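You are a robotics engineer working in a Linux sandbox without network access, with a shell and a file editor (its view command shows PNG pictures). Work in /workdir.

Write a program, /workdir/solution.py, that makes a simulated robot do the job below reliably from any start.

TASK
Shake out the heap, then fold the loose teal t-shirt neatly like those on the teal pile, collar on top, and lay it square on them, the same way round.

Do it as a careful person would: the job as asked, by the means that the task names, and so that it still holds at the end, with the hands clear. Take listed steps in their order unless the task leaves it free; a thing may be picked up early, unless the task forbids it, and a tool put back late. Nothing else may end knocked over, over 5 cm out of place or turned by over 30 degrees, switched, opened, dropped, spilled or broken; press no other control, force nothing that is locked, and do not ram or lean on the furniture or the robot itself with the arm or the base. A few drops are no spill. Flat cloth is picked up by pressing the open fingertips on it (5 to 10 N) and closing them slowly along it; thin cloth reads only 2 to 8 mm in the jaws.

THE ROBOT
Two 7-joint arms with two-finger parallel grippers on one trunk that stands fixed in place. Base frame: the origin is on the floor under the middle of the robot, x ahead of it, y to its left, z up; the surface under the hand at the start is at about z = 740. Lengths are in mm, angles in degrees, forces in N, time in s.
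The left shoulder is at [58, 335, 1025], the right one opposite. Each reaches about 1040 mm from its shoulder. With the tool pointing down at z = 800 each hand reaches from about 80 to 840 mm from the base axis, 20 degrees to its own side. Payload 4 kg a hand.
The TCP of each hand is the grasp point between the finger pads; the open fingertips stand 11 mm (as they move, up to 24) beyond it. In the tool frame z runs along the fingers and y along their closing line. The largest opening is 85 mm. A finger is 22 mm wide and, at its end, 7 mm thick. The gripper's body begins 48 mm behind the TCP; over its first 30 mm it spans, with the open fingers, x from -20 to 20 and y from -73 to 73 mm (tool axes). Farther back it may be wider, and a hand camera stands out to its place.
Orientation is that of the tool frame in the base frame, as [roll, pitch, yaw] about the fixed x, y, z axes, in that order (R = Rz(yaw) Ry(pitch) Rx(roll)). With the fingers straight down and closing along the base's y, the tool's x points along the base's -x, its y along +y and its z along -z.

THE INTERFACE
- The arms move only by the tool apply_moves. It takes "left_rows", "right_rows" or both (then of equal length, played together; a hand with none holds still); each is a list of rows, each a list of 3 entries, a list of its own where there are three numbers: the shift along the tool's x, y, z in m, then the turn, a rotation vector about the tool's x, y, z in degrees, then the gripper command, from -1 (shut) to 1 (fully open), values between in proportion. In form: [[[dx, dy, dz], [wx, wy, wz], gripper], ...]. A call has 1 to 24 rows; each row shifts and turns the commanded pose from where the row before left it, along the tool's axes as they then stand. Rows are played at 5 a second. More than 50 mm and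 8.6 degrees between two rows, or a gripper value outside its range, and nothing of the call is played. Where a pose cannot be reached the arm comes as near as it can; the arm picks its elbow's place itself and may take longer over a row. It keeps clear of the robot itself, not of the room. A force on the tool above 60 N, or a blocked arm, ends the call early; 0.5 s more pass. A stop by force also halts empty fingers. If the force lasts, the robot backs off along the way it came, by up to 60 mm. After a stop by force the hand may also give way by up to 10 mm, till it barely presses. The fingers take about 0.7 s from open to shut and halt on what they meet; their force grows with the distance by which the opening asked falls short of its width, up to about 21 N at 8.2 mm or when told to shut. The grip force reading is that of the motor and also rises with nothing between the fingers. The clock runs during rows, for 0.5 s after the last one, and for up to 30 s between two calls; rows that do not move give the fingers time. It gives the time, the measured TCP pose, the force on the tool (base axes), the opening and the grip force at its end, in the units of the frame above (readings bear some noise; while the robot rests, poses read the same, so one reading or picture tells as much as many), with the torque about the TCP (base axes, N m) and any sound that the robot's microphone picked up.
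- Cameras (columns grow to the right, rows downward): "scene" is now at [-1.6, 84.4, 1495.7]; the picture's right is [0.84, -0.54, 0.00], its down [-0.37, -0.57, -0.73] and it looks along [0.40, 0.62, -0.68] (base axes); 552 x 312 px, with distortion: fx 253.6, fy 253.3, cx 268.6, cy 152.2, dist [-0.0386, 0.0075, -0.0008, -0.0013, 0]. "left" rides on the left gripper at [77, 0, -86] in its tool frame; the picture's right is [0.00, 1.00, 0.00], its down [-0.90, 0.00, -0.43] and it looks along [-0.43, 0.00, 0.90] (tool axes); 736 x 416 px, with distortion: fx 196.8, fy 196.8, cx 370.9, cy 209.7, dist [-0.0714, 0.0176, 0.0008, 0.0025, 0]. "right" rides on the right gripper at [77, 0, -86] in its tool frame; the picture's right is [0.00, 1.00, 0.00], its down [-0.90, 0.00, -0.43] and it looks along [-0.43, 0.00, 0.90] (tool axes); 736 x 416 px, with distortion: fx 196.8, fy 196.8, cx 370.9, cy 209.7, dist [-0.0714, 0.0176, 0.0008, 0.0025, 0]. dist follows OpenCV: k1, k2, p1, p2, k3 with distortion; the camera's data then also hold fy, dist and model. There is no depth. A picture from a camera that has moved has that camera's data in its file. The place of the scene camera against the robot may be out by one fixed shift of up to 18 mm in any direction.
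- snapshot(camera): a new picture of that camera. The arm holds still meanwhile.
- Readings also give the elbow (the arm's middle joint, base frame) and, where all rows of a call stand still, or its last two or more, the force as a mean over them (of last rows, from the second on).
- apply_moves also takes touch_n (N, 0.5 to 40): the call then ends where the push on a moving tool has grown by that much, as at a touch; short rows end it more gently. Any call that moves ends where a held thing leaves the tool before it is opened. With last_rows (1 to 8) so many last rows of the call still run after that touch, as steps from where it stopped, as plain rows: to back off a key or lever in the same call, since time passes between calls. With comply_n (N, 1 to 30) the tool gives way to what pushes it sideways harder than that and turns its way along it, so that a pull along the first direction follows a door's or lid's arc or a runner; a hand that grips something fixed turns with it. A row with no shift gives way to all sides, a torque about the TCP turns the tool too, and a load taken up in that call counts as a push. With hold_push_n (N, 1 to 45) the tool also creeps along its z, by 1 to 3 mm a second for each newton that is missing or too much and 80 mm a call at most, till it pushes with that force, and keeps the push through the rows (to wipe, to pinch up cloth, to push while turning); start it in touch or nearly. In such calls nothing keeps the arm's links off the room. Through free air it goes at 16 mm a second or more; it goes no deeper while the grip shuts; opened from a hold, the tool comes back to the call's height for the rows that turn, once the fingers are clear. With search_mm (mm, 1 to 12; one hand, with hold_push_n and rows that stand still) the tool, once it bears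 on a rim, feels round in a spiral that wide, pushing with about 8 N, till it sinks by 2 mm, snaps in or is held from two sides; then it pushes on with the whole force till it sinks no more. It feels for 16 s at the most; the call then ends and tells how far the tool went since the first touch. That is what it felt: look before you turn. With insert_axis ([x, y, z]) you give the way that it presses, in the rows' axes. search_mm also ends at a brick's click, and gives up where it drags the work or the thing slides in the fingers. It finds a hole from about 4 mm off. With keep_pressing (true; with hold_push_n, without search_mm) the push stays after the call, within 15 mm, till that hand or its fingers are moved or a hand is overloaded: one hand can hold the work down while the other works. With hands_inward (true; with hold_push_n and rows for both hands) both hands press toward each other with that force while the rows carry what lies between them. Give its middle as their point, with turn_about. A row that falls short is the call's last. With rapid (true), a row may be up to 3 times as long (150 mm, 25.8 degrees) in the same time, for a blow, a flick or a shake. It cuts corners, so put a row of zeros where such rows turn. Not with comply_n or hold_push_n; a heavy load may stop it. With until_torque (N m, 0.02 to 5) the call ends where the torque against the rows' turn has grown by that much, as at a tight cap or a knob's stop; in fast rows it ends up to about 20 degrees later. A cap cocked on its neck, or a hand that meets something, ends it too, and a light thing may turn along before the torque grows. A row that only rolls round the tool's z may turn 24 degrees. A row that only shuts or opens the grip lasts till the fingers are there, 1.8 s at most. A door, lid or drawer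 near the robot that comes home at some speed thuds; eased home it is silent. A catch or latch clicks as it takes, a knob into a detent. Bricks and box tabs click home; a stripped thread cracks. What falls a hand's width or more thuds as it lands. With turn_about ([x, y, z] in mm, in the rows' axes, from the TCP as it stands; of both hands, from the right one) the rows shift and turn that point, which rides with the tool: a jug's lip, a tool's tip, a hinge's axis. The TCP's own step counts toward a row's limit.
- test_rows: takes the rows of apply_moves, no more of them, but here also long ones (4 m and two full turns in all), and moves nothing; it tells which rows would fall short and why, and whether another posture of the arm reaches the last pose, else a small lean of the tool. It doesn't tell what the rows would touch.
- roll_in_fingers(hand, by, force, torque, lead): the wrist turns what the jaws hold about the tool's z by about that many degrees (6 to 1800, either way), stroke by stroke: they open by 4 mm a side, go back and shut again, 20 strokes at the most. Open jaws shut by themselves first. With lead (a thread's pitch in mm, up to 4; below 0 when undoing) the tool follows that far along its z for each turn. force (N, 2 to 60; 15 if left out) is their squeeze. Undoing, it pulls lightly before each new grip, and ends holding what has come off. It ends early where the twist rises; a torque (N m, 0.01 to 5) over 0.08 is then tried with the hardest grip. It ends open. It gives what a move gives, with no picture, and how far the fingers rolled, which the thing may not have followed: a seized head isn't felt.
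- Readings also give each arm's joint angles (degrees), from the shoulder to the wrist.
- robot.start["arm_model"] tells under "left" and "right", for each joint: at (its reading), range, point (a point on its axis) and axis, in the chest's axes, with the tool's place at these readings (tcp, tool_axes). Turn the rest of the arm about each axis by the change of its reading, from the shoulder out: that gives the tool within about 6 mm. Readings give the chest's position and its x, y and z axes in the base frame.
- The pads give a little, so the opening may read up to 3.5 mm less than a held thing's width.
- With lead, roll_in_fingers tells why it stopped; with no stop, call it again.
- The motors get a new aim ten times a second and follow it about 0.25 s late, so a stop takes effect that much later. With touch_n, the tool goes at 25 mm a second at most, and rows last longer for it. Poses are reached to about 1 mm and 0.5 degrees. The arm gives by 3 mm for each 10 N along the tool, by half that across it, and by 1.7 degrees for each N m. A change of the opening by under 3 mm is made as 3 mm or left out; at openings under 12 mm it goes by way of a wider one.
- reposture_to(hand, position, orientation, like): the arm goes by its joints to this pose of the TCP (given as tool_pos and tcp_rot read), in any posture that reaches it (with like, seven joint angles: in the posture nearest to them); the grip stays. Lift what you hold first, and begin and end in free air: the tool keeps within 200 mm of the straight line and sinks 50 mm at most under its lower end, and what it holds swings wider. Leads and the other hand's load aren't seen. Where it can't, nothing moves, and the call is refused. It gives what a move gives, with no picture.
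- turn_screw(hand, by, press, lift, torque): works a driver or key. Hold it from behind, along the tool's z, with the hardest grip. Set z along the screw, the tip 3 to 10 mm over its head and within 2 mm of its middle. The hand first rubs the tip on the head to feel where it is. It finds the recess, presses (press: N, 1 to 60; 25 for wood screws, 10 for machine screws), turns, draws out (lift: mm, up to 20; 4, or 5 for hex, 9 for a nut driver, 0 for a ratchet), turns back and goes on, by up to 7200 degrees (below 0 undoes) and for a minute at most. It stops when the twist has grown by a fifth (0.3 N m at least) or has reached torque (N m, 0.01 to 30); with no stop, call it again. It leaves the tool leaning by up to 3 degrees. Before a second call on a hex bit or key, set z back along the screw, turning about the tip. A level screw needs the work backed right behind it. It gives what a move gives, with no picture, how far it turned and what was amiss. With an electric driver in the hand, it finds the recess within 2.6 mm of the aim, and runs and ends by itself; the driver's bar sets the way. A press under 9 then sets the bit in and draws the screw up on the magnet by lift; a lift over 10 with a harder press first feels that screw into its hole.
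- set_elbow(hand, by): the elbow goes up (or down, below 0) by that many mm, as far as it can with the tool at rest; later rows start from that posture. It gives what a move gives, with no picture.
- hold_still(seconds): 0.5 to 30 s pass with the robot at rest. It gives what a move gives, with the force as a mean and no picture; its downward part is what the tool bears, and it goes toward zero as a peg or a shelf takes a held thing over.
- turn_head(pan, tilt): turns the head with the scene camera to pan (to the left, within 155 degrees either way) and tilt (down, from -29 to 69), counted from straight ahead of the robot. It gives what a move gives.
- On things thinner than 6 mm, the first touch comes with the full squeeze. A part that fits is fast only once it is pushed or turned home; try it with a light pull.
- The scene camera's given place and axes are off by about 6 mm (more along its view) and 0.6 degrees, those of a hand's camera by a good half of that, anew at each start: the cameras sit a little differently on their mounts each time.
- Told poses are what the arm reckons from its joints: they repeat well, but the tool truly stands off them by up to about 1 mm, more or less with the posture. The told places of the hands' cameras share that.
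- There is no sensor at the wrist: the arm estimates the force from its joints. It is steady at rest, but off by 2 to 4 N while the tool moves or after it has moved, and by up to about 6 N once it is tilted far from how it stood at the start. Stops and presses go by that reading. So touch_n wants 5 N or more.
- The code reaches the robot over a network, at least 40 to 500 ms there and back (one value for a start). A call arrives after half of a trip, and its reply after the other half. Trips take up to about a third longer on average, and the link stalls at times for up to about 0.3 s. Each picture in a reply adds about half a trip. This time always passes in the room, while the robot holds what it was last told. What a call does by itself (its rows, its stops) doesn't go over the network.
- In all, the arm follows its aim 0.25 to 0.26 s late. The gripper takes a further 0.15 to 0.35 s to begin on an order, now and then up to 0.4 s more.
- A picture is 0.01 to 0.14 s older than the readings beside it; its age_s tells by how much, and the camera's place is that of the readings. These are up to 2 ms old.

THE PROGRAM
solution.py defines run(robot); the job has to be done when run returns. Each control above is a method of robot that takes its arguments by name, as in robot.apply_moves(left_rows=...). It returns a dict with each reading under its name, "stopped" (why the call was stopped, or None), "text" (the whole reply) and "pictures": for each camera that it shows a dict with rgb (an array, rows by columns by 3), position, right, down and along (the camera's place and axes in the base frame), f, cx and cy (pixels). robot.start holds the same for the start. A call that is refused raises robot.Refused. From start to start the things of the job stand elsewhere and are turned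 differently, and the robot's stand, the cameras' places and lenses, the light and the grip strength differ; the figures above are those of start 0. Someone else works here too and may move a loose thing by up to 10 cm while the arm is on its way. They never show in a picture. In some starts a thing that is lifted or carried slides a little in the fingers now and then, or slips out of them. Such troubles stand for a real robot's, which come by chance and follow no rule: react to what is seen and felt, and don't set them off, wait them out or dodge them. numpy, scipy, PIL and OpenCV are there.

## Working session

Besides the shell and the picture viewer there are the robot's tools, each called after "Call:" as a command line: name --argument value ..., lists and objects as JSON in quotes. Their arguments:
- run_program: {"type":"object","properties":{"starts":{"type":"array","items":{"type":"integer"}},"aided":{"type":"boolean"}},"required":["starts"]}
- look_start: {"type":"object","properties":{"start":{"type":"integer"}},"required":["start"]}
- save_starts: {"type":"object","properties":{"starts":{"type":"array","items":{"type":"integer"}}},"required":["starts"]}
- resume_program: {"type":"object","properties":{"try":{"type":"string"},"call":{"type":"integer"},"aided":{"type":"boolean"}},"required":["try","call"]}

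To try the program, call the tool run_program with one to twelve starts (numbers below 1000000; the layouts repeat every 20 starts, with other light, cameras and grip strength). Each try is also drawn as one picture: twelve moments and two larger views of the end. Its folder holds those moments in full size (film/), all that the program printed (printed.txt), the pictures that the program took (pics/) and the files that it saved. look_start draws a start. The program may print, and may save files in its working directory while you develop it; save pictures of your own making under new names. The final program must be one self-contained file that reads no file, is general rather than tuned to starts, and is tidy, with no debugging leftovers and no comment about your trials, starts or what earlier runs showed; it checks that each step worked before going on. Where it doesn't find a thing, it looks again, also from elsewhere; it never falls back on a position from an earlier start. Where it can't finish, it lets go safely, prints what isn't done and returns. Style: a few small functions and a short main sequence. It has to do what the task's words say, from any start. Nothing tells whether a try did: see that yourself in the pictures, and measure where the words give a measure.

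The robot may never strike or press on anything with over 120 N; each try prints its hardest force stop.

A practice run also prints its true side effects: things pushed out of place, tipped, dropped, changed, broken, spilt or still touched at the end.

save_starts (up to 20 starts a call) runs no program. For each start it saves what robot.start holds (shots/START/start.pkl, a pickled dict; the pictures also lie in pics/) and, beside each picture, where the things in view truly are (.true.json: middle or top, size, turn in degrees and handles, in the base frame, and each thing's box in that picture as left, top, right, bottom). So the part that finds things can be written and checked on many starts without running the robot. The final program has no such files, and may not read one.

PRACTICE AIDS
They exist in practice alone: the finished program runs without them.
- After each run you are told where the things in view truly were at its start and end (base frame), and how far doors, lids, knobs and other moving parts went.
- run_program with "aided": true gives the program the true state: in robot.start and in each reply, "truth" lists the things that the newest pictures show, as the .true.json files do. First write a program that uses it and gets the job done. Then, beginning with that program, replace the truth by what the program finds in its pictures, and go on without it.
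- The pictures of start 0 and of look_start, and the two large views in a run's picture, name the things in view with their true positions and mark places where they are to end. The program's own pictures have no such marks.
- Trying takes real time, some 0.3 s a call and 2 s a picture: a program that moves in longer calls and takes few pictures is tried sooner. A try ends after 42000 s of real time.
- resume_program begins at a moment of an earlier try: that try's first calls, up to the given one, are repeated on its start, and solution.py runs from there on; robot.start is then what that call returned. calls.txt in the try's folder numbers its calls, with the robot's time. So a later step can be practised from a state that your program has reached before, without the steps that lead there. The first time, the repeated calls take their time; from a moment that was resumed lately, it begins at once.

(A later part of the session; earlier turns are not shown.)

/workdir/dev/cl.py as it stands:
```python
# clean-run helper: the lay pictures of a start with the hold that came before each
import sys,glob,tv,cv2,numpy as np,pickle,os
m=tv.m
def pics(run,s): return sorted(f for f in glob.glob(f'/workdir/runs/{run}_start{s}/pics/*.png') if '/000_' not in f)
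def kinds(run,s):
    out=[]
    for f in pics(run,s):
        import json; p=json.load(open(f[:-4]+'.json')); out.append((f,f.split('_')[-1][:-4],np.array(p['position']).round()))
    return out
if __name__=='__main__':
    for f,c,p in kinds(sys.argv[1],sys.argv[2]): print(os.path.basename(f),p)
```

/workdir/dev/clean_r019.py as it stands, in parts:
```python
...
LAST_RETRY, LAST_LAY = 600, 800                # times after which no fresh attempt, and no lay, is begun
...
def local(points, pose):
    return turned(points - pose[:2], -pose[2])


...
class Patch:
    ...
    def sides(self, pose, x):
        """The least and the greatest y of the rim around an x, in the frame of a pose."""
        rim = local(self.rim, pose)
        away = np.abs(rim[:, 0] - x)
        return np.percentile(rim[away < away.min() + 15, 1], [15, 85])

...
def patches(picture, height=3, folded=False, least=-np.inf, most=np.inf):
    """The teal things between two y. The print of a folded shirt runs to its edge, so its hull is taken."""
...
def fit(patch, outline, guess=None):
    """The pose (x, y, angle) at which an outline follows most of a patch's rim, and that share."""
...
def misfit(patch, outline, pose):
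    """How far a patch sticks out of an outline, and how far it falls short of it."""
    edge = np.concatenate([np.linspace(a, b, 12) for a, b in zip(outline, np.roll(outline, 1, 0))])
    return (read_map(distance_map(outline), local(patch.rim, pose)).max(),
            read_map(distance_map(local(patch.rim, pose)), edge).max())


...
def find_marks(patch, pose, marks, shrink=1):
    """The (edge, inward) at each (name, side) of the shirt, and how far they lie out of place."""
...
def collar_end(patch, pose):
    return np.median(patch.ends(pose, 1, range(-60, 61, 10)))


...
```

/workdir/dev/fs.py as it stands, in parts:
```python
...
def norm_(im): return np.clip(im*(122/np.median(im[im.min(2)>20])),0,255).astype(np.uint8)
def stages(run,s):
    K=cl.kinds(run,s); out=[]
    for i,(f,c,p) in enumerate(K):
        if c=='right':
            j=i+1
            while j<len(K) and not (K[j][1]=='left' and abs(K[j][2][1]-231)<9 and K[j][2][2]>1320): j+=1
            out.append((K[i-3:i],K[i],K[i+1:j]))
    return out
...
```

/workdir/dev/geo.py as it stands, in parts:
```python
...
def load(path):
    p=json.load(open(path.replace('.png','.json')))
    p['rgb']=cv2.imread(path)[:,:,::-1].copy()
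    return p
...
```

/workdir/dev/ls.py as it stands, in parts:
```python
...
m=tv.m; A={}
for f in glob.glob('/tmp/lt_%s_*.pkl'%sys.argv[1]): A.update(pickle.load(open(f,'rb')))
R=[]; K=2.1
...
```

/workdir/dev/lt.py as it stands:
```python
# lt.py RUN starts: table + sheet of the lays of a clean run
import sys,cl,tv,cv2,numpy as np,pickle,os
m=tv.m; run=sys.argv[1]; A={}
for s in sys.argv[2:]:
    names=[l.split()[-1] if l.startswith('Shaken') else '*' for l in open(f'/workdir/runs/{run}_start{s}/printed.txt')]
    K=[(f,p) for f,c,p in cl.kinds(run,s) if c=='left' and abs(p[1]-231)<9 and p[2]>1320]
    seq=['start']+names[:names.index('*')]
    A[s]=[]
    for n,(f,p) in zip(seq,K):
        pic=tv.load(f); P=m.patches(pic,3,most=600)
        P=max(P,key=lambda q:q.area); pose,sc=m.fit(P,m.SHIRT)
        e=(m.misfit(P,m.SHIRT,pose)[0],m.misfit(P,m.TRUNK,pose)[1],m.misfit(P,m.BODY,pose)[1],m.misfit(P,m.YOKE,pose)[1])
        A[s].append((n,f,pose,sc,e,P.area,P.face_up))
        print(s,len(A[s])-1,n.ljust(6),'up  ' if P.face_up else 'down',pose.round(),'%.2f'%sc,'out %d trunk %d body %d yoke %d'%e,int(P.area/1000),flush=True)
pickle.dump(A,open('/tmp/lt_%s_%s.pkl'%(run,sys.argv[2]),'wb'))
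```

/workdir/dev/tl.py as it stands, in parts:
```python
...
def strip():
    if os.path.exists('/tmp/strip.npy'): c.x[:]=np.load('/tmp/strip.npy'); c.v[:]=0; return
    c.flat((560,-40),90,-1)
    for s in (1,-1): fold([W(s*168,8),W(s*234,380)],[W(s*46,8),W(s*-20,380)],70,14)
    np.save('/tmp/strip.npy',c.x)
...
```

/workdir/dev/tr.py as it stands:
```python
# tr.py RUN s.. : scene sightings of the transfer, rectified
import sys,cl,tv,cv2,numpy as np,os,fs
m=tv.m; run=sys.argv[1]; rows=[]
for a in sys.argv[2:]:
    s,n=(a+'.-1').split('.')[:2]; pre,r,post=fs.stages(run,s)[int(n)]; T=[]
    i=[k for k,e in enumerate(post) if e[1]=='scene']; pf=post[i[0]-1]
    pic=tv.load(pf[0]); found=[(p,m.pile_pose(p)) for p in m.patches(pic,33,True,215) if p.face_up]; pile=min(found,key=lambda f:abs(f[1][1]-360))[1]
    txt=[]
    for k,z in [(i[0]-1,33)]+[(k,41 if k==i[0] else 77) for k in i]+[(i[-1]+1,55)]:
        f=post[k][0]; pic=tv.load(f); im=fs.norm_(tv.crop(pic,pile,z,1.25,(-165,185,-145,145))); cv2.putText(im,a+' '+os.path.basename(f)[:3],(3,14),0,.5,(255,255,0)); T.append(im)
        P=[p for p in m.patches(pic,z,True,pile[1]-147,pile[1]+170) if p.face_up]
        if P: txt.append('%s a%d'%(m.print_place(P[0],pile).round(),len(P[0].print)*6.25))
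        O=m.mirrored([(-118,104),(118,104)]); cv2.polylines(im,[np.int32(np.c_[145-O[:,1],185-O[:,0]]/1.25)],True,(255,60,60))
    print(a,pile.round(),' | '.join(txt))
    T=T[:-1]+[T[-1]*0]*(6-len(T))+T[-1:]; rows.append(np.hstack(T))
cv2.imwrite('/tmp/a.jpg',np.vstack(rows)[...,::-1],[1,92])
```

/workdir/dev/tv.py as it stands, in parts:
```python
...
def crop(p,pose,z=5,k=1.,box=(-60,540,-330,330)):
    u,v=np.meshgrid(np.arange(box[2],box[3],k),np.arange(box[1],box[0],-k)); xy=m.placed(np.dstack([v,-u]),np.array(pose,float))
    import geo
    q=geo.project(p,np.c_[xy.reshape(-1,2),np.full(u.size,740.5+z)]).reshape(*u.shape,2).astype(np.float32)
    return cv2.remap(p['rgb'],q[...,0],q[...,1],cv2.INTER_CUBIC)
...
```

View /tmp/a.jpg

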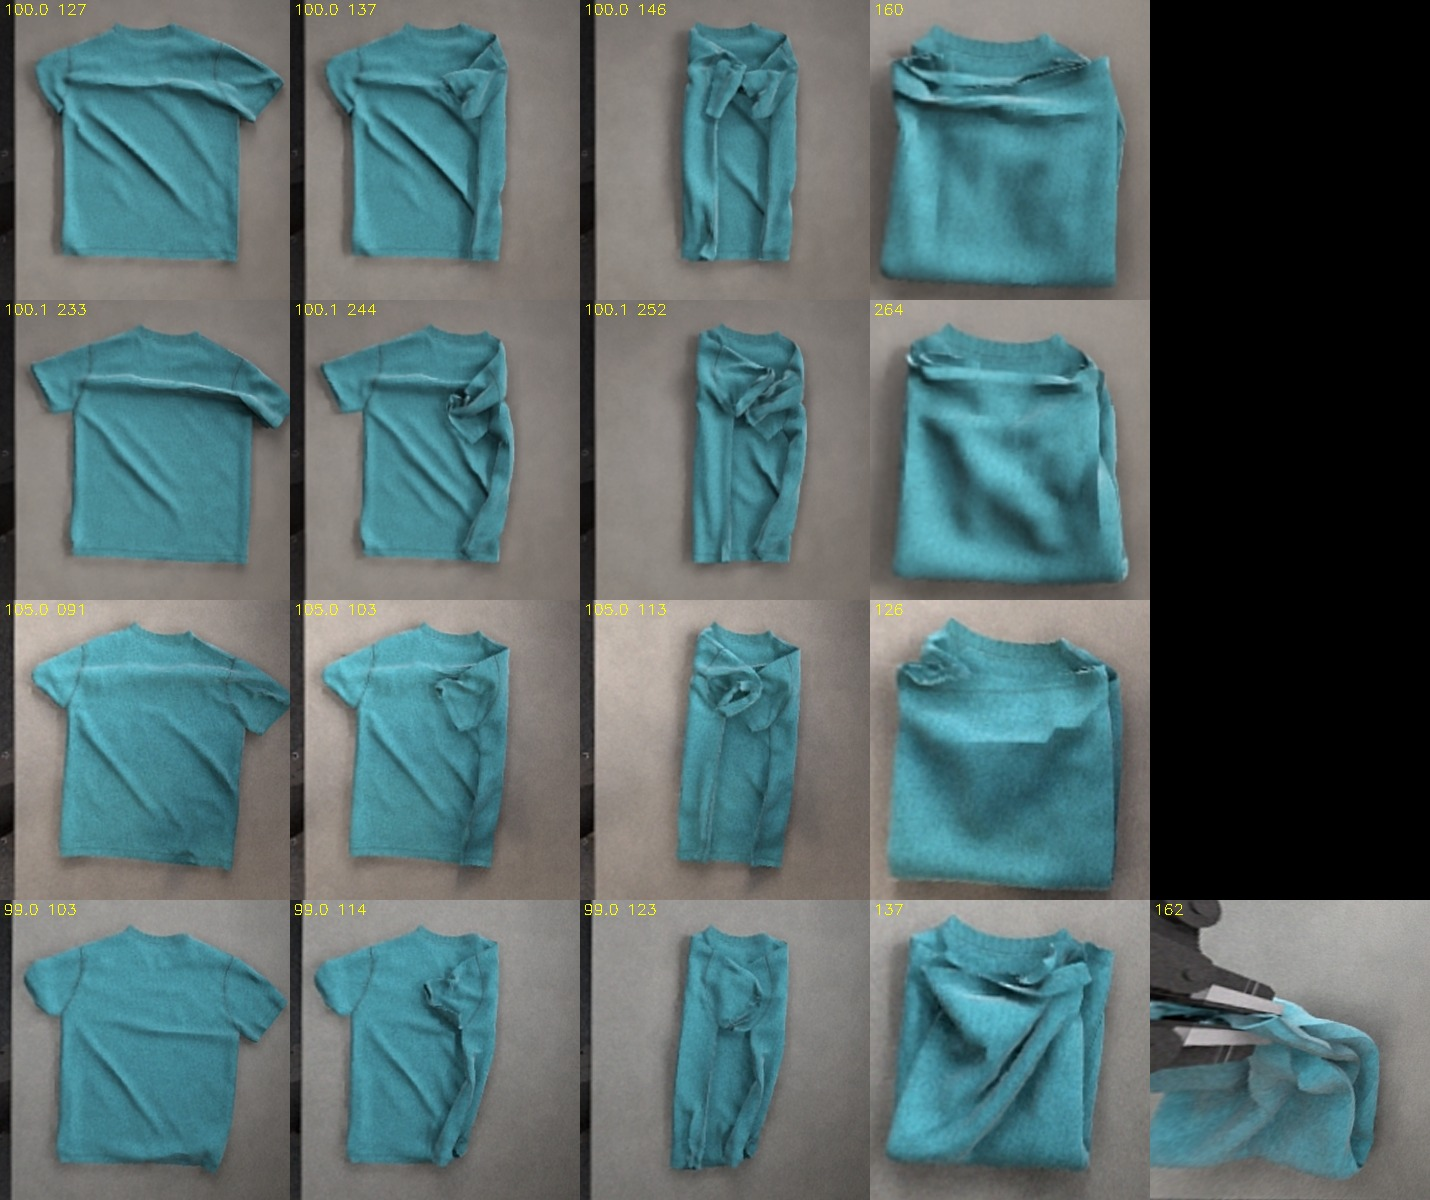

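```bash
cd /workdir/dev; ls ../runs/018_start84/pics | head -5; ls ../runs/017_start72/pics | head -3; cat > cr.py <<'E'
# cr.py RUN s.. : creases of every attempt in the frame of the lay
import sys,cl,tv,cv2,numpy as np,os,fs,pickle
m=tv.m; run=sys.argv[1]
for s in sys.argv[2:]:
  for n,(pre,r,post) in enumerate(fs.stages(run,s)):
    if len(pre)<3 or any(k[1]!='left' or k[2][2]<1320 for k in pre): continue
    P=[max(m.patches(tv.load(k[0]),z,most=560),key=lambda q:q.area) for k,z in zip(pre,(3,5,5))]
    pose=m.fit(P[0],m.SHIRT)[0]
    def col(p):
        rim=m.local(p.rim,pose); ce=m.collar_end(p,pose); top=rim[rim[:,0]>ce-4]; return ce,(top[:,1].min()+top[:,1].max())/2
    far=[m.local(e[0],pose).round() for e in m.find_marks(P[0],pose,[('sleeve',-1),('side',-1)])[0]]
    near=[m.local(e[0],pose).round() for e in m.find_marks(P[1],pose,[('sleeve',1),('side',1)])[0]]
    S=np.array([[p.sides(pose,x) for x in (60,150,240,310,380,430)] for p in P]).round().astype(int)
    print('%s.%d %3.0f col %d %3d %3d'%(s,n,pose[2],*col(P[0]),col(P[2])[1]),'FAR',far[0],far[1],'edge',S[0,:3,0],'cr',S[1,:,0],'| NEAR',near[0],near[1],S[1,:3,1],'cr',S[2,:,1],'far2',(S[2,:,0]-S[1,:,0])[[0,2,4]],flush=True)
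E
(python cr.py 019 96 97 98 99 100 101 > /tmp/m1.txt &  python cr.py 019 102 103 104 105 106 107 > /tmp/m2.txt; wait); cat /tmp/m1.txt /tmp/m2.txt | sed 's/\.\([] ]\)/\1/g'
```

```text
96.0  83 col 462   6   4 FAR [ 354 -264] [  17 -169] edge [-171 -171 -171] cr [ -97 -101 -100  -95  -94  -91] | NEAR [353 262] [ 19 161] [165 169 174] cr [ 96 100  99 100 101  97] far2 [0 0 0]
97.0  87 col 461   2   0 FAR [ 364 -264] [  13 -173] edge [-175 -177 -176] cr [-118 -115 -113 -108 -106 -101] | NEAR [365 251] [ 20 172] [175 173 175] cr [97 95 95 91 87 85] far2 [1 0 0]
98.0  86 col 460   9   3 FAR [ 357 -263] [  52 -178] edge [-179 -174 -171] cr [ -96 -102 -105 -101 -100  -95] | NEAR [360 261] [ 15 165] [169 171 175] cr [85 83 87 85 84 81] far2 [0 1 1]
99.0  85 col 463   5   1 FAR [ 351 -263] [  22 -153] edge [-168 -175 -174] cr [ -70  -91 -106 -104 -103  -96] | NEAR [355 262] [ 21 166] [169 174 179] cr [101 105 103 102  99  98] far2 [0 1 2]
100.0  89 col 459   2   5 FAR [ 354 -261] [  17 -175] edge [-176 -175 -174] cr [-122 -127 -126 -125 -126 -110] | NEAR [368 234] [ 23 170] [174 173 177] cr [91 95 99 94 89 88] far2 [-2 -2 -2]
100.1  87 col 454   7  10 FAR [ 320 -260] [  20 -174] edge [-178 -179 -176] cr [-105 -113 -119 -105  -96  -86] | NEAR [365 271] [ 24 167] [177 175 180] cr [ 93  95  95  98 102  99] far2 [ -1  -4 -15]
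101.0  88 col 462   6   5 FAR [ 354 -263] [  21 -167] edge [-173 -174 -171] cr [-103 -111 -111 -107 -105  -96] | NEAR [368 250] [ 17 160] [162 169 174] cr [97 97 97 99 98 97] far2 [0 0 0]
102.0  86 col 463  -2  -1 FAR [ 355 -264] [  18 -170] edge [-173 -174 -173] cr [-103 -111 -113 -107 -107  -99] | NEAR [366 245] [ 30 169] [172 173 173] cr [94 92 95 94 93 86] far2 [0 0 0]
103.0  87 col 460   3   3 FAR [ 346 -261] [  26 -169] edge [-173 -176 -176] cr [-104 -116 -112 -111 -106 -106] | NEAR [363 233] [ 33 165] [169 172 177] cr [91 92 94 93 92 85] far2 [0 0 0]
104.0  82 col 462   0   1 FAR [ 363 -258] [  15 -175] edge [-176 -174 -172] cr [-102 -105 -105 -100  -98  -95] | NEAR [360 262] [ 24 172] [173 173 176] cr [104 100 104 104 105 100] far2 [0 0 0]
105.0  84 col 456  15  11 FAR [ 350 -265] [  19 -172] edge [-175 -174 -173] cr [-113 -120 -120 -116 -110 -106] | NEAR [350 258] [ 14 166] [173 176 178] cr [ 97 101 102 101  98  95] far2 [ 0 -1 -4]
105.1  82 col 464  -6  -3 FAR [ 343 -265] [  17 -169] edge [-179 -178 -177] cr [-105 -110 -111 -105 -101  -99] | NEAR [358 274] [  7 175] [175 176 179] cr [76 82 80 79 77 75] far2 [-1 -2 -6]
106.0  84 col 459  -9  -4 FAR [ 353 -263] [  28 -161] edge [-178 -173 -172] cr [ -84 -102 -102  -99  -95  -89] | NEAR [364 258] [ 19 160] [173 173 176] cr [ 94 103 105 103 101  89] far2 [ 0 -3 -9]
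107.0  84 col 451  14   4 FAR [ 337 -265] [  19 -171] edge [-178 -177 -175] cr [-102 -112 -109  -99  -91  -87] | NEAR [362 260] [ 21 168] [172 174 176] cr [93 93 91 89 86 84] far2 [-1  0 -2]ls: cannot access '../runs/018_start84/pics': No such file or directory
ls: cannot access '../runs/017_start72/pics': No such file or directory
```

```bash
cd /workdir/dev; sed -i "s/seq=\['start'\]+names\[:names.index('\*')\]/seq=['start']+names[:names.index('*')]/" lt.py; cat > lt2.py <<'E'
# lt2.py RUN starts: table of all the lays of a clean run (also after fresh attempts)
import sys,cl,tv,cv2,numpy as np,pickle,os
m=tv.m; run=sys.argv[1]; A={}
for s in sys.argv[2:]:
    L=[l.strip() for l in open(f'/workdir/runs/{run}_start{s}/printed.txt')]
    K=cl.kinds(run,s); seq=['start']
    for l in L:
        if l.startswith('Shaken'): seq.append(l.split()[-1])
        elif 'afresh' in l: seq.append('start')
    high=[i for i,(f,c,p) in enumerate(K) if c=='left' and abs(p[1]-231)<9 and p[2]>1320]
    drop={j for i,(f,c,p) in enumerate(K) if c=='right' for j in (i-1,i-2)}
    K=[K[i] for i in high if i not in drop]; A[s]=[]
    if len(K)!=len(seq): print('!!',s,len(K),len(seq))
    for n,(f,c,p) in zip(seq,K):
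        pic=tv.load(f); P=m.patches(pic,3,most=600)
        P=max(P,key=lambda q:q.area); pose,sc=m.fit(P,m.SHIRT)
        e=(m.misfit(P,m.SHIRT,pose)[0],m.misfit(P,m.TRUNK,pose)[1],m.misfit(P,m.BODY,pose)[1],m.misfit(P,m.YOKE,pose)[1])
        A[s].append((n,f,pose,sc,e,P.area,P.face_up))
        print(s,len(A[s])-1,n.ljust(6),'up  ' if P.face_up else 'down',pose.round(),'%.2f'%sc,'out %d trunk %d body %d yoke %d'%e,int(P.area/1000),flush=True)
pickle.dump(A,open('/tmp/lt_%s_%s.pkl'%(run,sys.argv[2]),'wb'))
E
(python lt2.py 019 96 97 98 99 101 102 > /tmp/l1.txt &  python lt2.py 019 100 103 104 105 106 107 > /tmp/l2.txt; wait); cat /tmp/l1.txt /tmp/l2.txt | grep -v -E "start|heap"
```

```text
96 2 tip    down [534. 496. -58.] 0.25 out 58 trunk 276 body 247 yoke 244 55
96 3 ends   up   [301. 392. -48.] 0.45 out 14 trunk 225 body 197 yoke -5 108
96 4 top    down [ 737.  195. -180.] 0.65 out 12 trunk 14 body 86 yoke 86 152
96 5 side   down [537. -12.  83.] 0.82 out 8 trunk 8 body 2 yoke 2 171
97 2 tip    down [316. 284. -32.] 0.23 out 68 trunk 267 body 236 yoke 188 71
97 3 ends   up   [264. 340. -38.] 0.51 out 17 trunk 262 body 234 yoke 4 110
97 4 top    down [ 768.  194. -179.] 0.73 out 21 trunk 9 body 8 yoke 8 175
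97 5 side   down [544.  -2.  86.] 0.64 out 30 trunk 4 body 36 yoke 36 164
97 6 hem    up   [355. 182.  -1.] 0.68 out 14 trunk 12 body 29 yoke 29 172
97 7 top    down [759. 191. 178.] 0.57 out 18 trunk 6 body 110 yoke 110 141
97 8 side   down [544.  -3.  84.] 0.49 out 28 trunk 21 body 113 yoke 113 139
97 9 top    down [755. 183. 178.] 0.59 out 18 trunk -2 body 93 yoke 93 155
97 10 side   down [557. -10.  87.] 0.82 out 15 trunk 2 body 7 yoke 7 174
98 2 tip    down [489. 463. -91.] 0.28 out 12 trunk 152 body 261 yoke 261 56
98 3 ends   down [ 508.  362. -116.] 0.33 out 30 trunk 132 body 245 yoke 245 92
98 4 corner up   [494. 422. -74.] 0.60 out 14 trunk 39 body 40 yoke 2 166
98 5 top    down [ 763.  193. -179.] 0.71 out 17 trunk 4 body 40 yoke 40 170
98 6 side   down [538.  -3.  86.] 0.63 out 18 trunk 7 body 28 yoke 28 164
98 7 hem    up   [339. 181.  -1.] 0.72 out 12 trunk 10 body 21 yoke 21 170
98 8 top    down [ 770.  204. -178.] 0.62 out 17 trunk 5 body 95 yoke 95 146
98 9 side   down [542. -32.  90.] 0.55 out 10 trunk 39 body 34 yoke 33 158
98 10 top    down [ 748.  189. -178.] 0.67 out 15 trunk 6 body 56 yoke 56 161
98 11 side   down [542.  14.  90.] 0.58 out 22 trunk 2 body 35 yoke 35 159
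98 12 hem    up   [343. 185.  -4.] 0.66 out 14 trunk 22 body 17 yoke 17 170
98 13 top    down [ 753.  207. -178.] 0.62 out 19 trunk 2 body 90 yoke 90 150
98 14 side   down [534.   1.  87.] 0.50 out 18 trunk 10 body 106 yoke 106 139
98 15 hem    up   [345. 174.   4.] 0.64 out 13 trunk 19 body 16 yoke 16 169
98 16 top    down [760. 177. 180.] 0.61 out 9 trunk 5 body 118 yoke 118 137
98 17 side   down [535.  -1.  87.] 0.47 out 23 trunk 16 body 106 yoke 106 137
98 18 hem    up   [333. 175.   6.] 0.53 out 15 trunk 23 body 88 yoke 88 155
98 19 top    down [ 787. -172.  160.] 0.29 out 8 trunk 211 body 227 yoke 227 55
98 20 tip    down [465. 536. -58.] 0.40 out 22 trunk 275 body 245 yoke 204 67
98 21 ends   up   [208. -43.  46.] 0.44 out 62 trunk 236 body 207 yoke -4 111
98 22 top    down [738. 185. 176.] 0.63 out 9 trunk 2 body 120 yoke 120 141
98 23 side   down [545.  -3.  86.] 0.65 out 9 trunk 7 body 90 yoke 90 148
98 24 hem    up   [347. 178.   0.] 0.79 out 14 trunk 10 body -4 yoke -4 176
98 25 top    down [ 756.  196. -180.] 0.63 out 17 trunk -2 body 94 yoke 94 152
98 26 side   down [535.  -5.  86.] 0.73 out 14 trunk 34 body 24 yoke 4 169
99 2 tip    up   [284. 315. -37.] 0.33 out 40 trunk 254 body 249 yoke 249 55
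99 3 ends   down [415. 434. -91.] 0.25 out 56 trunk 160 body 187 yoke 187 97
99 4 corner down [408. 441. -84.] 0.31 out 16 trunk 169 body 182 yoke 182 83
99 5 corner down [483. -49.  72.] 0.69 out 12 trunk 70 body 47 yoke 2 167
99 6 top    down [752. 187. 176.] 0.65 out 14 trunk 4 body 97 yoke 97 151
99 7 side   down [525.  -9.  85.] 0.76 out 14 trunk 21 body 10 yoke 2 173
99 9 tip    down [314. 345. -12.] 0.29 out 15 trunk 172 body 209 yoke 209 78
99 10 corner down [809. 250. 176.] 0.24 out 33 trunk 217 body 278 yoke 278 53
99 11 tip    up   [284. 314. -28.] 0.36 out 22 trunk 251 body 220 yoke 216 68
99 12 ends   down [175. 339. -29.] 0.33 out 21 trunk 315 body 286 yoke 68 72
99 13 corner down [516. 495. -88.] 0.34 out 45 trunk 208 body 194 yoke 58 107
99 14 hem    down [481. 493. -84.] 0.30 out 44 trunk 214 body 201 yoke 39 112
99 15 hem    down [488. 500. -81.] 0.30 out 45 trunk 222 body 203 yoke 31 112
99 16 hem    down [493. 500. -82.] 0.28 out 47 trunk 227 body 212 yoke 35 110
99 17 hem    down [488. 494. -82.] 0.29 out 50 trunk 227 body 210 yoke 41 107
99 18 hem    down [448. 491. -68.] 0.27 out 31 trunk 241 body 214 yoke 37 108
99 19 side   down [ 702.  160. -118.] 0.20 out 34 trunk 141 body 253 yoke 253 56
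99 20 tip    down [229.  46.  42.] 0.40 out 36 trunk 308 body 298 yoke 16 73
99 21 ends   down [275. -13.  62.] 0.40 out 20 trunk 231 body 205 yoke 80 92
99 22 corner up   [500. -40.  76.] 0.62 out 18 trunk 85 body 51 yoke 8 161
99 23 top    up   [ 760.  199. -180.] 0.61 out 19 trunk 12 body 98 yoke 98 151
99 24 side   up   [527. -10.  84.] 0.74 out 13 trunk 12 body 10 yoke 7 172
99 25 hem    up   [341. 194.  -1.] 0.64 out 14 trunk 8 body 34 yoke 34 162
99 26 top    down [ 758.  197. -180.] 0.60 out 19 trunk -2 body 103 yoke 103 153
101 2 tip    down [446. 556. -52.] 0.31 out 32 trunk 260 body 236 yoke 229 65
101 3 ends   down [510.  -4. 110.] 0.44 out 6 trunk 113 body 232 yoke 232 102
101 4 hem    down [325. 261. -11.] 0.58 out 16 trunk 23 body 34 yoke 34 161
101 5 top    up   [758. 183. 176.] 0.56 out 15 trunk 6 body 106 yoke 106 142
101 6 side   up   [525.  -7.  82.] 0.59 out 22 trunk 6 body 78 yoke 78 151
101 7 hem    up   [341. 189.   4.] 0.44 out 12 trunk 20 body 62 yoke 62 150
101 8 top    down [ 771.  207. -177.] 0.70 out 12 trunk 5 body 42 yoke 42 164
101 9 side   down [534. -11.  83.] 0.68 out 10 trunk 47 body 35 yoke 5 163
101 10 top    down [757. 191. 178.] 0.65 out 18 trunk 2 body 82 yoke 82 156
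101 11 side   down [533.   3.  88.] 0.78 out 16 trunk 10 body 2 yoke 2 172
102 2 tip    down [338.  19.  54.] 0.26 out 18 trunk 279 body 274 yoke 73 57
102 3 ends   down [508.   2. 116.] 0.40 out 6 trunk 127 body 247 yoke 247 90
102 4 corner down [482. -49.  72.] 0.62 out 16 trunk 63 body 38 yoke -2 165
102 5 top    down [ 753.  204. -180.] 0.62 out 23 trunk 6 body 98 yoke 98 149
102 6 side   down [544. -30.  84.] 0.63 out 12 trunk 47 body 34 yoke 2 162
102 7 top    down [ 745.  198. -180.] 0.64 out 15 trunk 8 body 88 yoke 88 153
102 8 side   down [528. -18.  86.] 0.83 out 12 trunk 12 body 2 yoke -2 171
100 2 tip    down [ 753.  236. -174.] 0.36 out 22 trunk 137 body 237 yoke 237 69
100 3 ends   down [216. 391. -58.] 0.24 out 28 trunk 298 body 274 yoke 100 63
100 4 corner up   [528. -25.  76.] 0.73 out 18 trunk 9 body 4 yoke 2 174
100 5 hem    up   [358. 200.   2.] 0.64 out 20 trunk 13 body 17 yoke 17 167
100 6 top    down [778. 178. 178.] 0.75 out 23 trunk 6 body 15 yoke 15 176
100 7 side   down [550.   4.  86.] 0.58 out 18 trunk 23 body 25 yoke 25 166
100 8 top    down [769. 172. 180.] 0.63 out 19 trunk 4 body 74 yoke 74 156
100 9 side   down [542.   6.  89.] 0.81 out 8 trunk 7 body 9 yoke 9 170
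100 12 tip    down [476. 501. -46.] 0.26 out 54 trunk 266 body 238 yoke 237 55
100 13 ends   down [510.   8. 112.] 0.41 out 12 trunk 128 body 243 yoke 243 94
100 14 corner down [518. -54.  72.] 0.60 out 27 trunk 61 body 42 yoke -2 163
100 15 top    down [772. 193. 178.] 0.61 out 18 trunk 2 body 111 yoke 111 146
100 16 side   down [559.   1.  87.] 0.70 out 17 trunk 5 body 10 yoke 10 171
100 19 tip    down [ 723.  594. -126.] 0.38 out 19 trunk 298 body 292 yoke 37 66
100 20 ends   down [148.  94.  21.] 0.23 out 32 trunk 306 body 288 yoke 85 65
100 21 corner down [491. 450. -72.] 0.46 out 27 trunk 300 body 274 yoke 222 60
100 22 corner down [516. 430. -77.] 0.34 out 16 trunk 131 body 166 yoke 166 103
100 23 tip    down [514. 432. -76.] 0.34 out 16 trunk 133 body 168 yoke 168 103
100 24 corner down [508. 429. -76.] 0.32 out 24 trunk 145 body 160 yoke 160 107
100 25 top    down [779. 238. 174.] 0.33 out 8 trunk 197 body 272 yoke 272 60
100 26 tip    down [ 771.  527. -134.] 0.34 out 28 trunk 255 body 251 yoke 37 86
100 27 ends   down [502.  34. 118.] 0.34 out 6 trunk 135 body 246 yoke 246 88
!! 103 12 13
103 2 tip    down [311. 296. -27.] 0.34 out 54 trunk 256 body 224 yoke 172 78
103 3 ends   down [193. 348. -32.] 0.23 out 30 trunk 298 body 274 yoke 137 62
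103 4 corner up   [511. -27.  76.] 0.45 out 14 trunk 72 body 42 yoke 40 151
103 5 hem    up   [298. 202. -10.] 0.37 out 20 trunk 87 body 77 yoke 73 139
103 6 top    down [ 769.  216. -170.] 0.76 out 14 trunk 4 body 42 yoke 42 167
103 7 side   up   [344. 183.   0.] 0.66 out 12 trunk 6 body 34 yoke 34 169
103 8 hem    down [ 776.  205. -178.] 0.60 out 14 trunk -2 body 107 yoke 107 138
103 9 top    down [542. -14.  92.] 0.54 out 10 trunk 35 body 45 yoke 45 154
103 10 side   down [ 758.  178. -180.] 0.67 out 14 trunk 4 body 60 yoke 60 158
103 11 top    down [531.   3.  87.] 0.68 out 7 trunk 14 body 10 yoke 4 167
104 2 tip    down [564.  93.  84.] 0.38 out 26 trunk 121 body 213 yoke 213 79
104 3 ends   down [142. 362. -38.] 0.26 out 34 trunk 350 body 320 yoke 95 48
104 4 corner up   [526. -41.  79.] 0.48 out 14 trunk 87 body 58 yoke 31 152
104 5 hem    up   [336. 179.  -4.] 0.49 out 10 trunk 18 body 48 yoke 48 154
104 6 top    down [ 768.  186. -177.] 0.66 out 15 trunk 10 body 47 yoke 47 164
104 7 side   down [524.   9.  88.] 0.53 out 72 trunk 8 body 58 yoke 58 156
104 8 hem    up   [341. 186.   1.] 0.73 out 14 trunk 15 body 26 yoke 26 175
104 9 top    down [730. 160. 172.] 0.59 out 20 trunk -2 body 109 yoke 109 141
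104 10 side   down [536. -14.  84.] 0.64 out 15 trunk 7 body 74 yoke 74 156
104 11 hem    up   [345. 189.  -2.] 0.70 out 14 trunk 9 body 16 yoke 16 176
104 12 top    down [ 767.  207. -178.] 0.57 out 21 trunk 2 body 62 yoke 62 160
104 13 side   down [532. -13.  82.] 0.82 out 12 trunk 4 body 7 yoke 7 174
105 2 tip    down [ 794.  542. -130.] 0.39 out 42 trunk 319 body 310 yoke 28 68
105 3 ends   down [ 527.  343. -123.] 0.34 out 28 trunk 119 body 246 yoke 246 89
105 4 corner up   [516. -56.  74.] 0.33 out 36 trunk 110 body 142 yoke 142 126
105 5 top    down [ 772.  205. -172.] 0.59 out 22 trunk 21 body 14 yoke 14 171
105 6 side   down [533.  -0.  84.] 0.81 out 8 trunk 4 body 9 yoke 9 171
105 9 tip    down [282.  30.  45.] 0.35 out 24 trunk 290 body 290 yoke 32 68
105 10 ends   down [392. 426. -91.] 0.38 out 16 trunk 164 body 214 yoke 214 91
105 11 corner up   [534. -30.  80.] 0.80 out 11 trunk 7 body 2 yoke 2 177
105 12 hem    up   [364. 196.  -1.] 0.66 out 15 trunk 8 body 29 yoke 29 169
105 13 top    down [ 770.  208. -178.] 0.56 out 25 trunk 2 body 79 yoke 79 157
105 14 side   down [552. -11.  82.] 0.78 out 14 trunk 7 body 8 yoke 2 177
106 2 tip    down [ 772.  550. -130.] 0.28 out 24 trunk 309 body 299 yoke 43 67
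106 3 corner down [519.   9.  82.] 0.40 out 38 trunk 16 body 199 yoke 199 108
106 4 hem    up   [484. 391. -76.] 0.55 out 16 trunk 37 body 36 yoke 33 158
106 5 top    down [752. 177. 179.] 0.72 out 12 trunk 7 body 27 yoke 27 167
106 6 side   down [500. -45.  86.] 0.35 out 17 trunk 69 body 59 yoke 33 143
106 7 hem    up   [331. 190.   1.] 0.49 out 17 trunk 42 body 112 yoke 112 148
106 8 side   down [505. -18.  83.] 0.60 out 11 trunk 16 body 19 yoke 19 164
106 9 top    down [ 733.  209. -178.] 0.62 out 12 trunk 6 body 117 yoke 117 139
106 10 side   down [530. -45.  79.] 0.67 out 10 trunk 55 body 33 yoke 2 166
106 11 top    down [ 736.  211. -180.] 0.68 out 9 trunk 4 body 107 yoke 107 144
106 12 side   down [533. -41.  80.] 0.66 out 9 trunk 56 body 39 yoke 5 163
106 13 top    down [ 727.  203. -180.] 0.68 out 6 trunk 6 body 105 yoke 105 144
106 14 side   down [536. -29.  84.] 0.68 out 8 trunk 18 body 18 yoke 6 167
107 2 tip    down [324. 272. -32.] 0.30 out 78 trunk 273 body 243 yoke 203 68
107 3 ends   up   [248. 334. -38.] 0.44 out 20 trunk 241 body 208 yoke -2 112
107 4 top    down [ 771.  203. -178.] 0.81 out 19 trunk 5 body 6 yoke 6 175
107 5 side   down [544. -10.  84.] 0.76 out 14 trunk 5 body 13 yoke 13 172
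```

```bash
cd /workdir/dev; cat > lb.py <<'E'
# lb.py RUN s.n.. or s.a-b : lays in the base frame (x up, y left), after lt2.py
import sys,pickle,glob,tv,cv2,numpy as np,fs
m=tv.m; A={}
for f in glob.glob('/tmp/lt_%s_*.pkl'%sys.argv[1]): A.update(pickle.load(open(f,'rb')))
R=[]; K=2.6; L=[]
for a in sys.argv[2:]:
    s,n=a.split('.'); n=(n+'-'+n).split('-'); L+=[(s,i) for i in range(int(n[0]),int(n[1])+1)]
for s,n in L:
    name,f,pose,sc,e,area,up=A[s][n]
    im=fs.norm_(tv.crop(tv.load(f),(0,0,0),5,K,(240,880,-110,580)[:2]+(-580,110)))
    cv2.putText(im,'%s.%d %s %s'%(s,n,name,f.split('/')[-1][:3]),(3,13),0,.45,(255,255,0)); R.append(im)
R+=[R[0]*0]*(-len(R)%5); cv2.imwrite('/tmp/a.jpg',np.vstack([np.hstack(R[i:i+5]) for i in range(0,len(R),5)])[...,::-1],[1,90])
E
python lb.py 019 98.4-26
```

```text
(no output)
```

View /tmp/a.jpg

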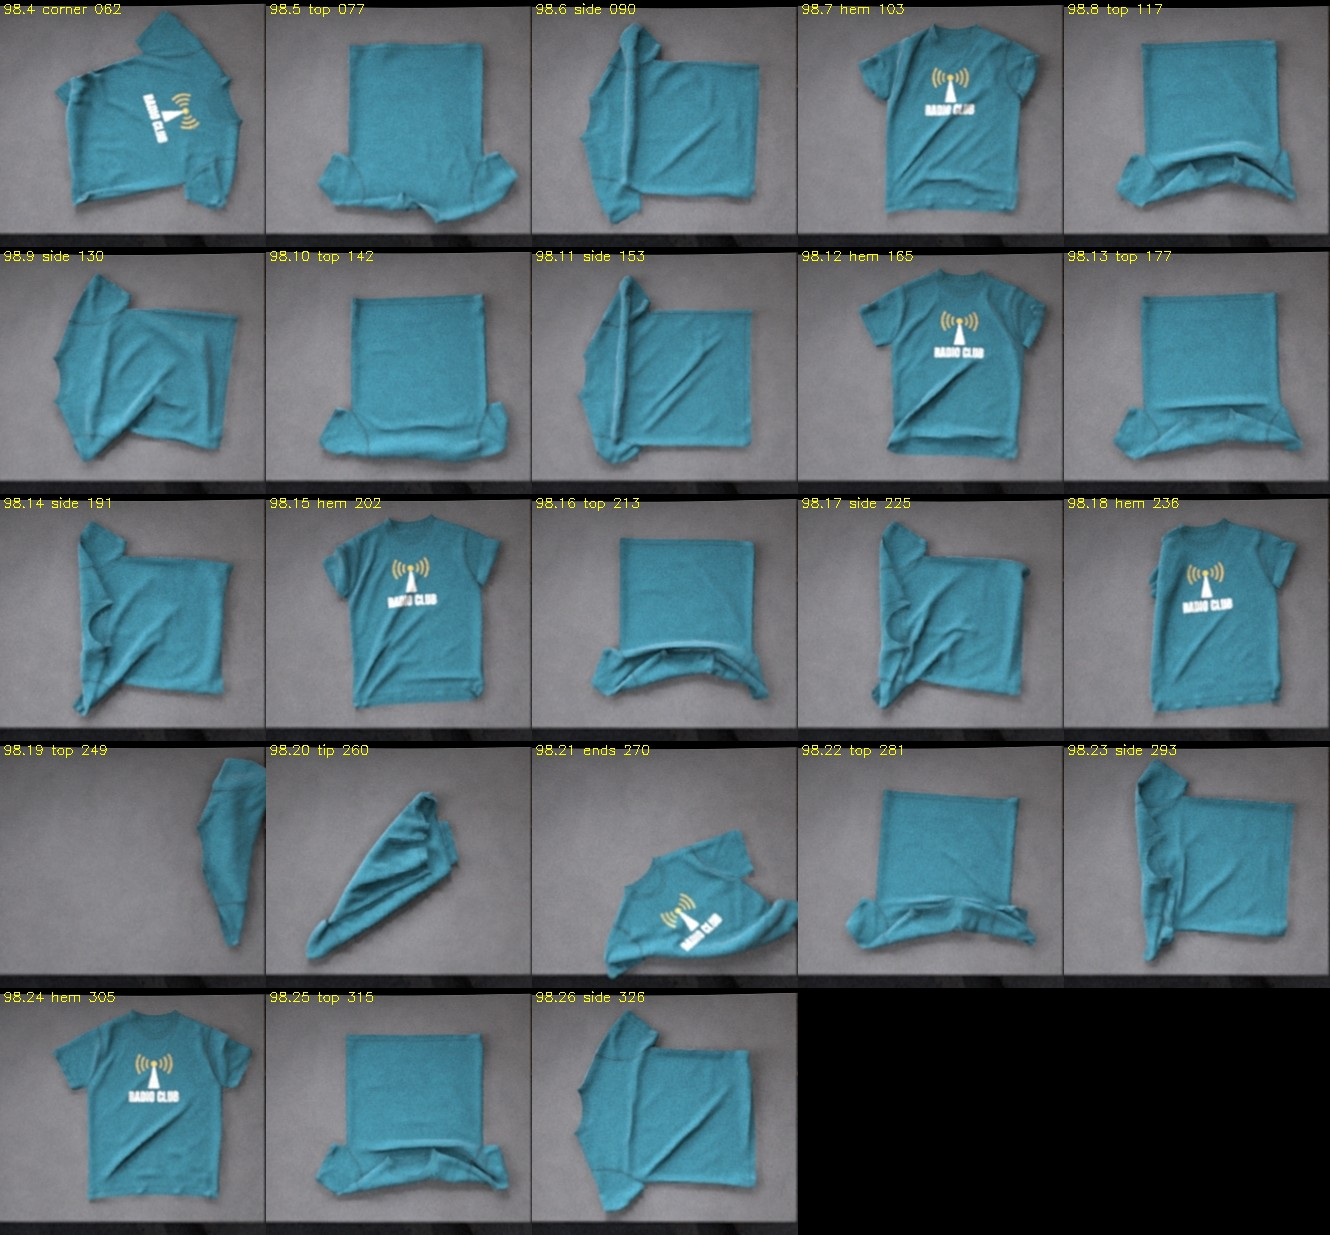

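```bash
cd /workdir/dev
python lb.py 019 99.8-22 100.18-27; head -3 ../runs/019_start99/calls.txt | cut -c1-300; sed -n 225,275p ../runs/019_start99/calls.txt | cut -c1-200
```

```text
1 1.1 s turn_head
2 5.0 s apply_moves
3 6.8 s set_elbow
225 517.2 s apply_moves
226 521.2 s apply_moves
227 524.2 s apply_moves
228 528.9 s apply_moves
229 532.8 s apply_moves
230 535.8 s apply_moves
231 537.4 s set_elbow
232 537.5 s snapshot
233 542.3 s apply_moves
234 543.5 s apply_moves
235 545.5 s apply_moves
236 546.3 s apply_moves
237 550.1 s apply_moves
238 553.1 s apply_moves
239 557.8 s apply_moves
240 561.6 s apply_moves
241 564.5 s apply_moves
242 564.6 s snapshot
243 568.6 s apply_moves
244 569.8 s apply_moves
245 571.8 s apply_moves
246 572.8 s apply_moves
247 575.8 s apply_moves
248 578.0 s apply_moves
249 582.1 s apply_moves
250 585.1 s apply_moves
251 587.9 s apply_moves
252 588.0 s snapshot
253 592.0 s apply_moves
254 593.2 s apply_moves
255 595.2 s apply_moves
256 596.8 s apply_moves
257 599.9 s apply_moves
258 602.1 s apply_moves
259 606.3 s apply_moves
260 609.1 s apply_moves
261 611.8 s apply_moves
262 611.9 s snapshot
263 615.5 s apply_moves
264 616.7 s apply_moves
265 618.7 s apply_moves
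266 619.7 s apply_moves
267 623.7 s apply_moves
268 625.3 s apply_moves
269 627.7 s apply_moves
270 632.6 s apply_moves
271 635.6 s apply_moves
272 639.4 s apply_moves
273 639.5 s snapshot
274 643.4 s apply_moves
275 644.6 s apply_moves
```

View /tmp/a.jpg

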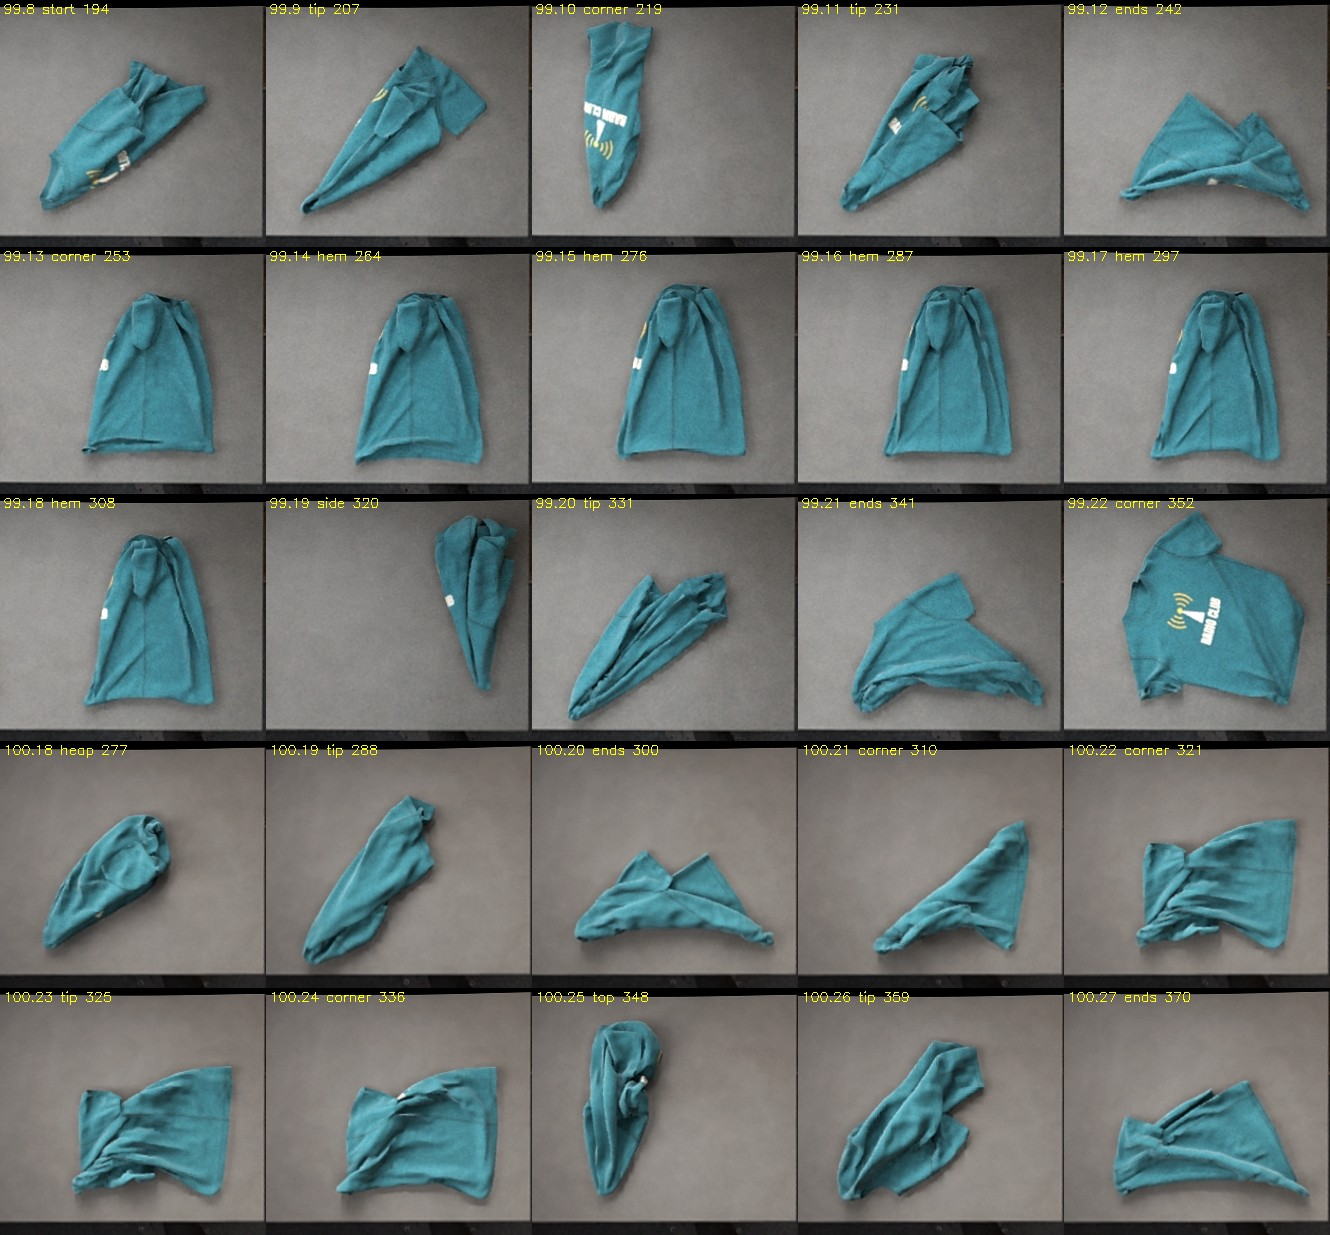

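```bash
cd /workdir/dev; python tr.py 019 99.0 98 97 106 107 105; python - <<'E'
import cl
for s in (96,101,102,103,104): print(s,sum(c=='scene' for f,c,p in cl.kinds('019',s)))
E
```

```text
99.0 [459. 366.   6.] [-13.   6.] a5906 | [-13.  -5.] a6906 | [-34. -31.] a5025 | [-25. -27.] a4743 | [-28. -20.] a4475 | [-17. -16.] a3318
98 [543. 353. -25.] [-13.   2.] a5950 | [-10.  -9.] a6425 | [  0. -11.] a9406 | [-21. -12.] a8000 | [-5. -0.] a6437
97 [460. 340.   2.] [-13.   6.] a6112 | [-10.  12.] a6937 | [-1. -2.] a8450 | [-19.   3.] a8043 | [-11.  -2.] a6887
106 [506. 361. -15.] [-13.   6.] a5850 | [-32.  15.] a6400 | [-15.   7.] a8575 | [-45.   6.] a8587 | [-14.  -3.] a6931
107 [583. 353. -10.] [-12.   7.] a6062 | [-34.  16.] a6906 | [-20.   9.] a9287 | [-46.  10.] a8293 | [-9. -2.] a7600
105 [502. 345. -14.] [-13.   6.] a6062 | [-22.  -2.] a6662 | [ -4. -28.] a9037 | [-33. -16.] a8231 | [-31. -11.] a8237 | [-3. -5.] a6800
96 3
101 2
102 2
103 3
104 2
```

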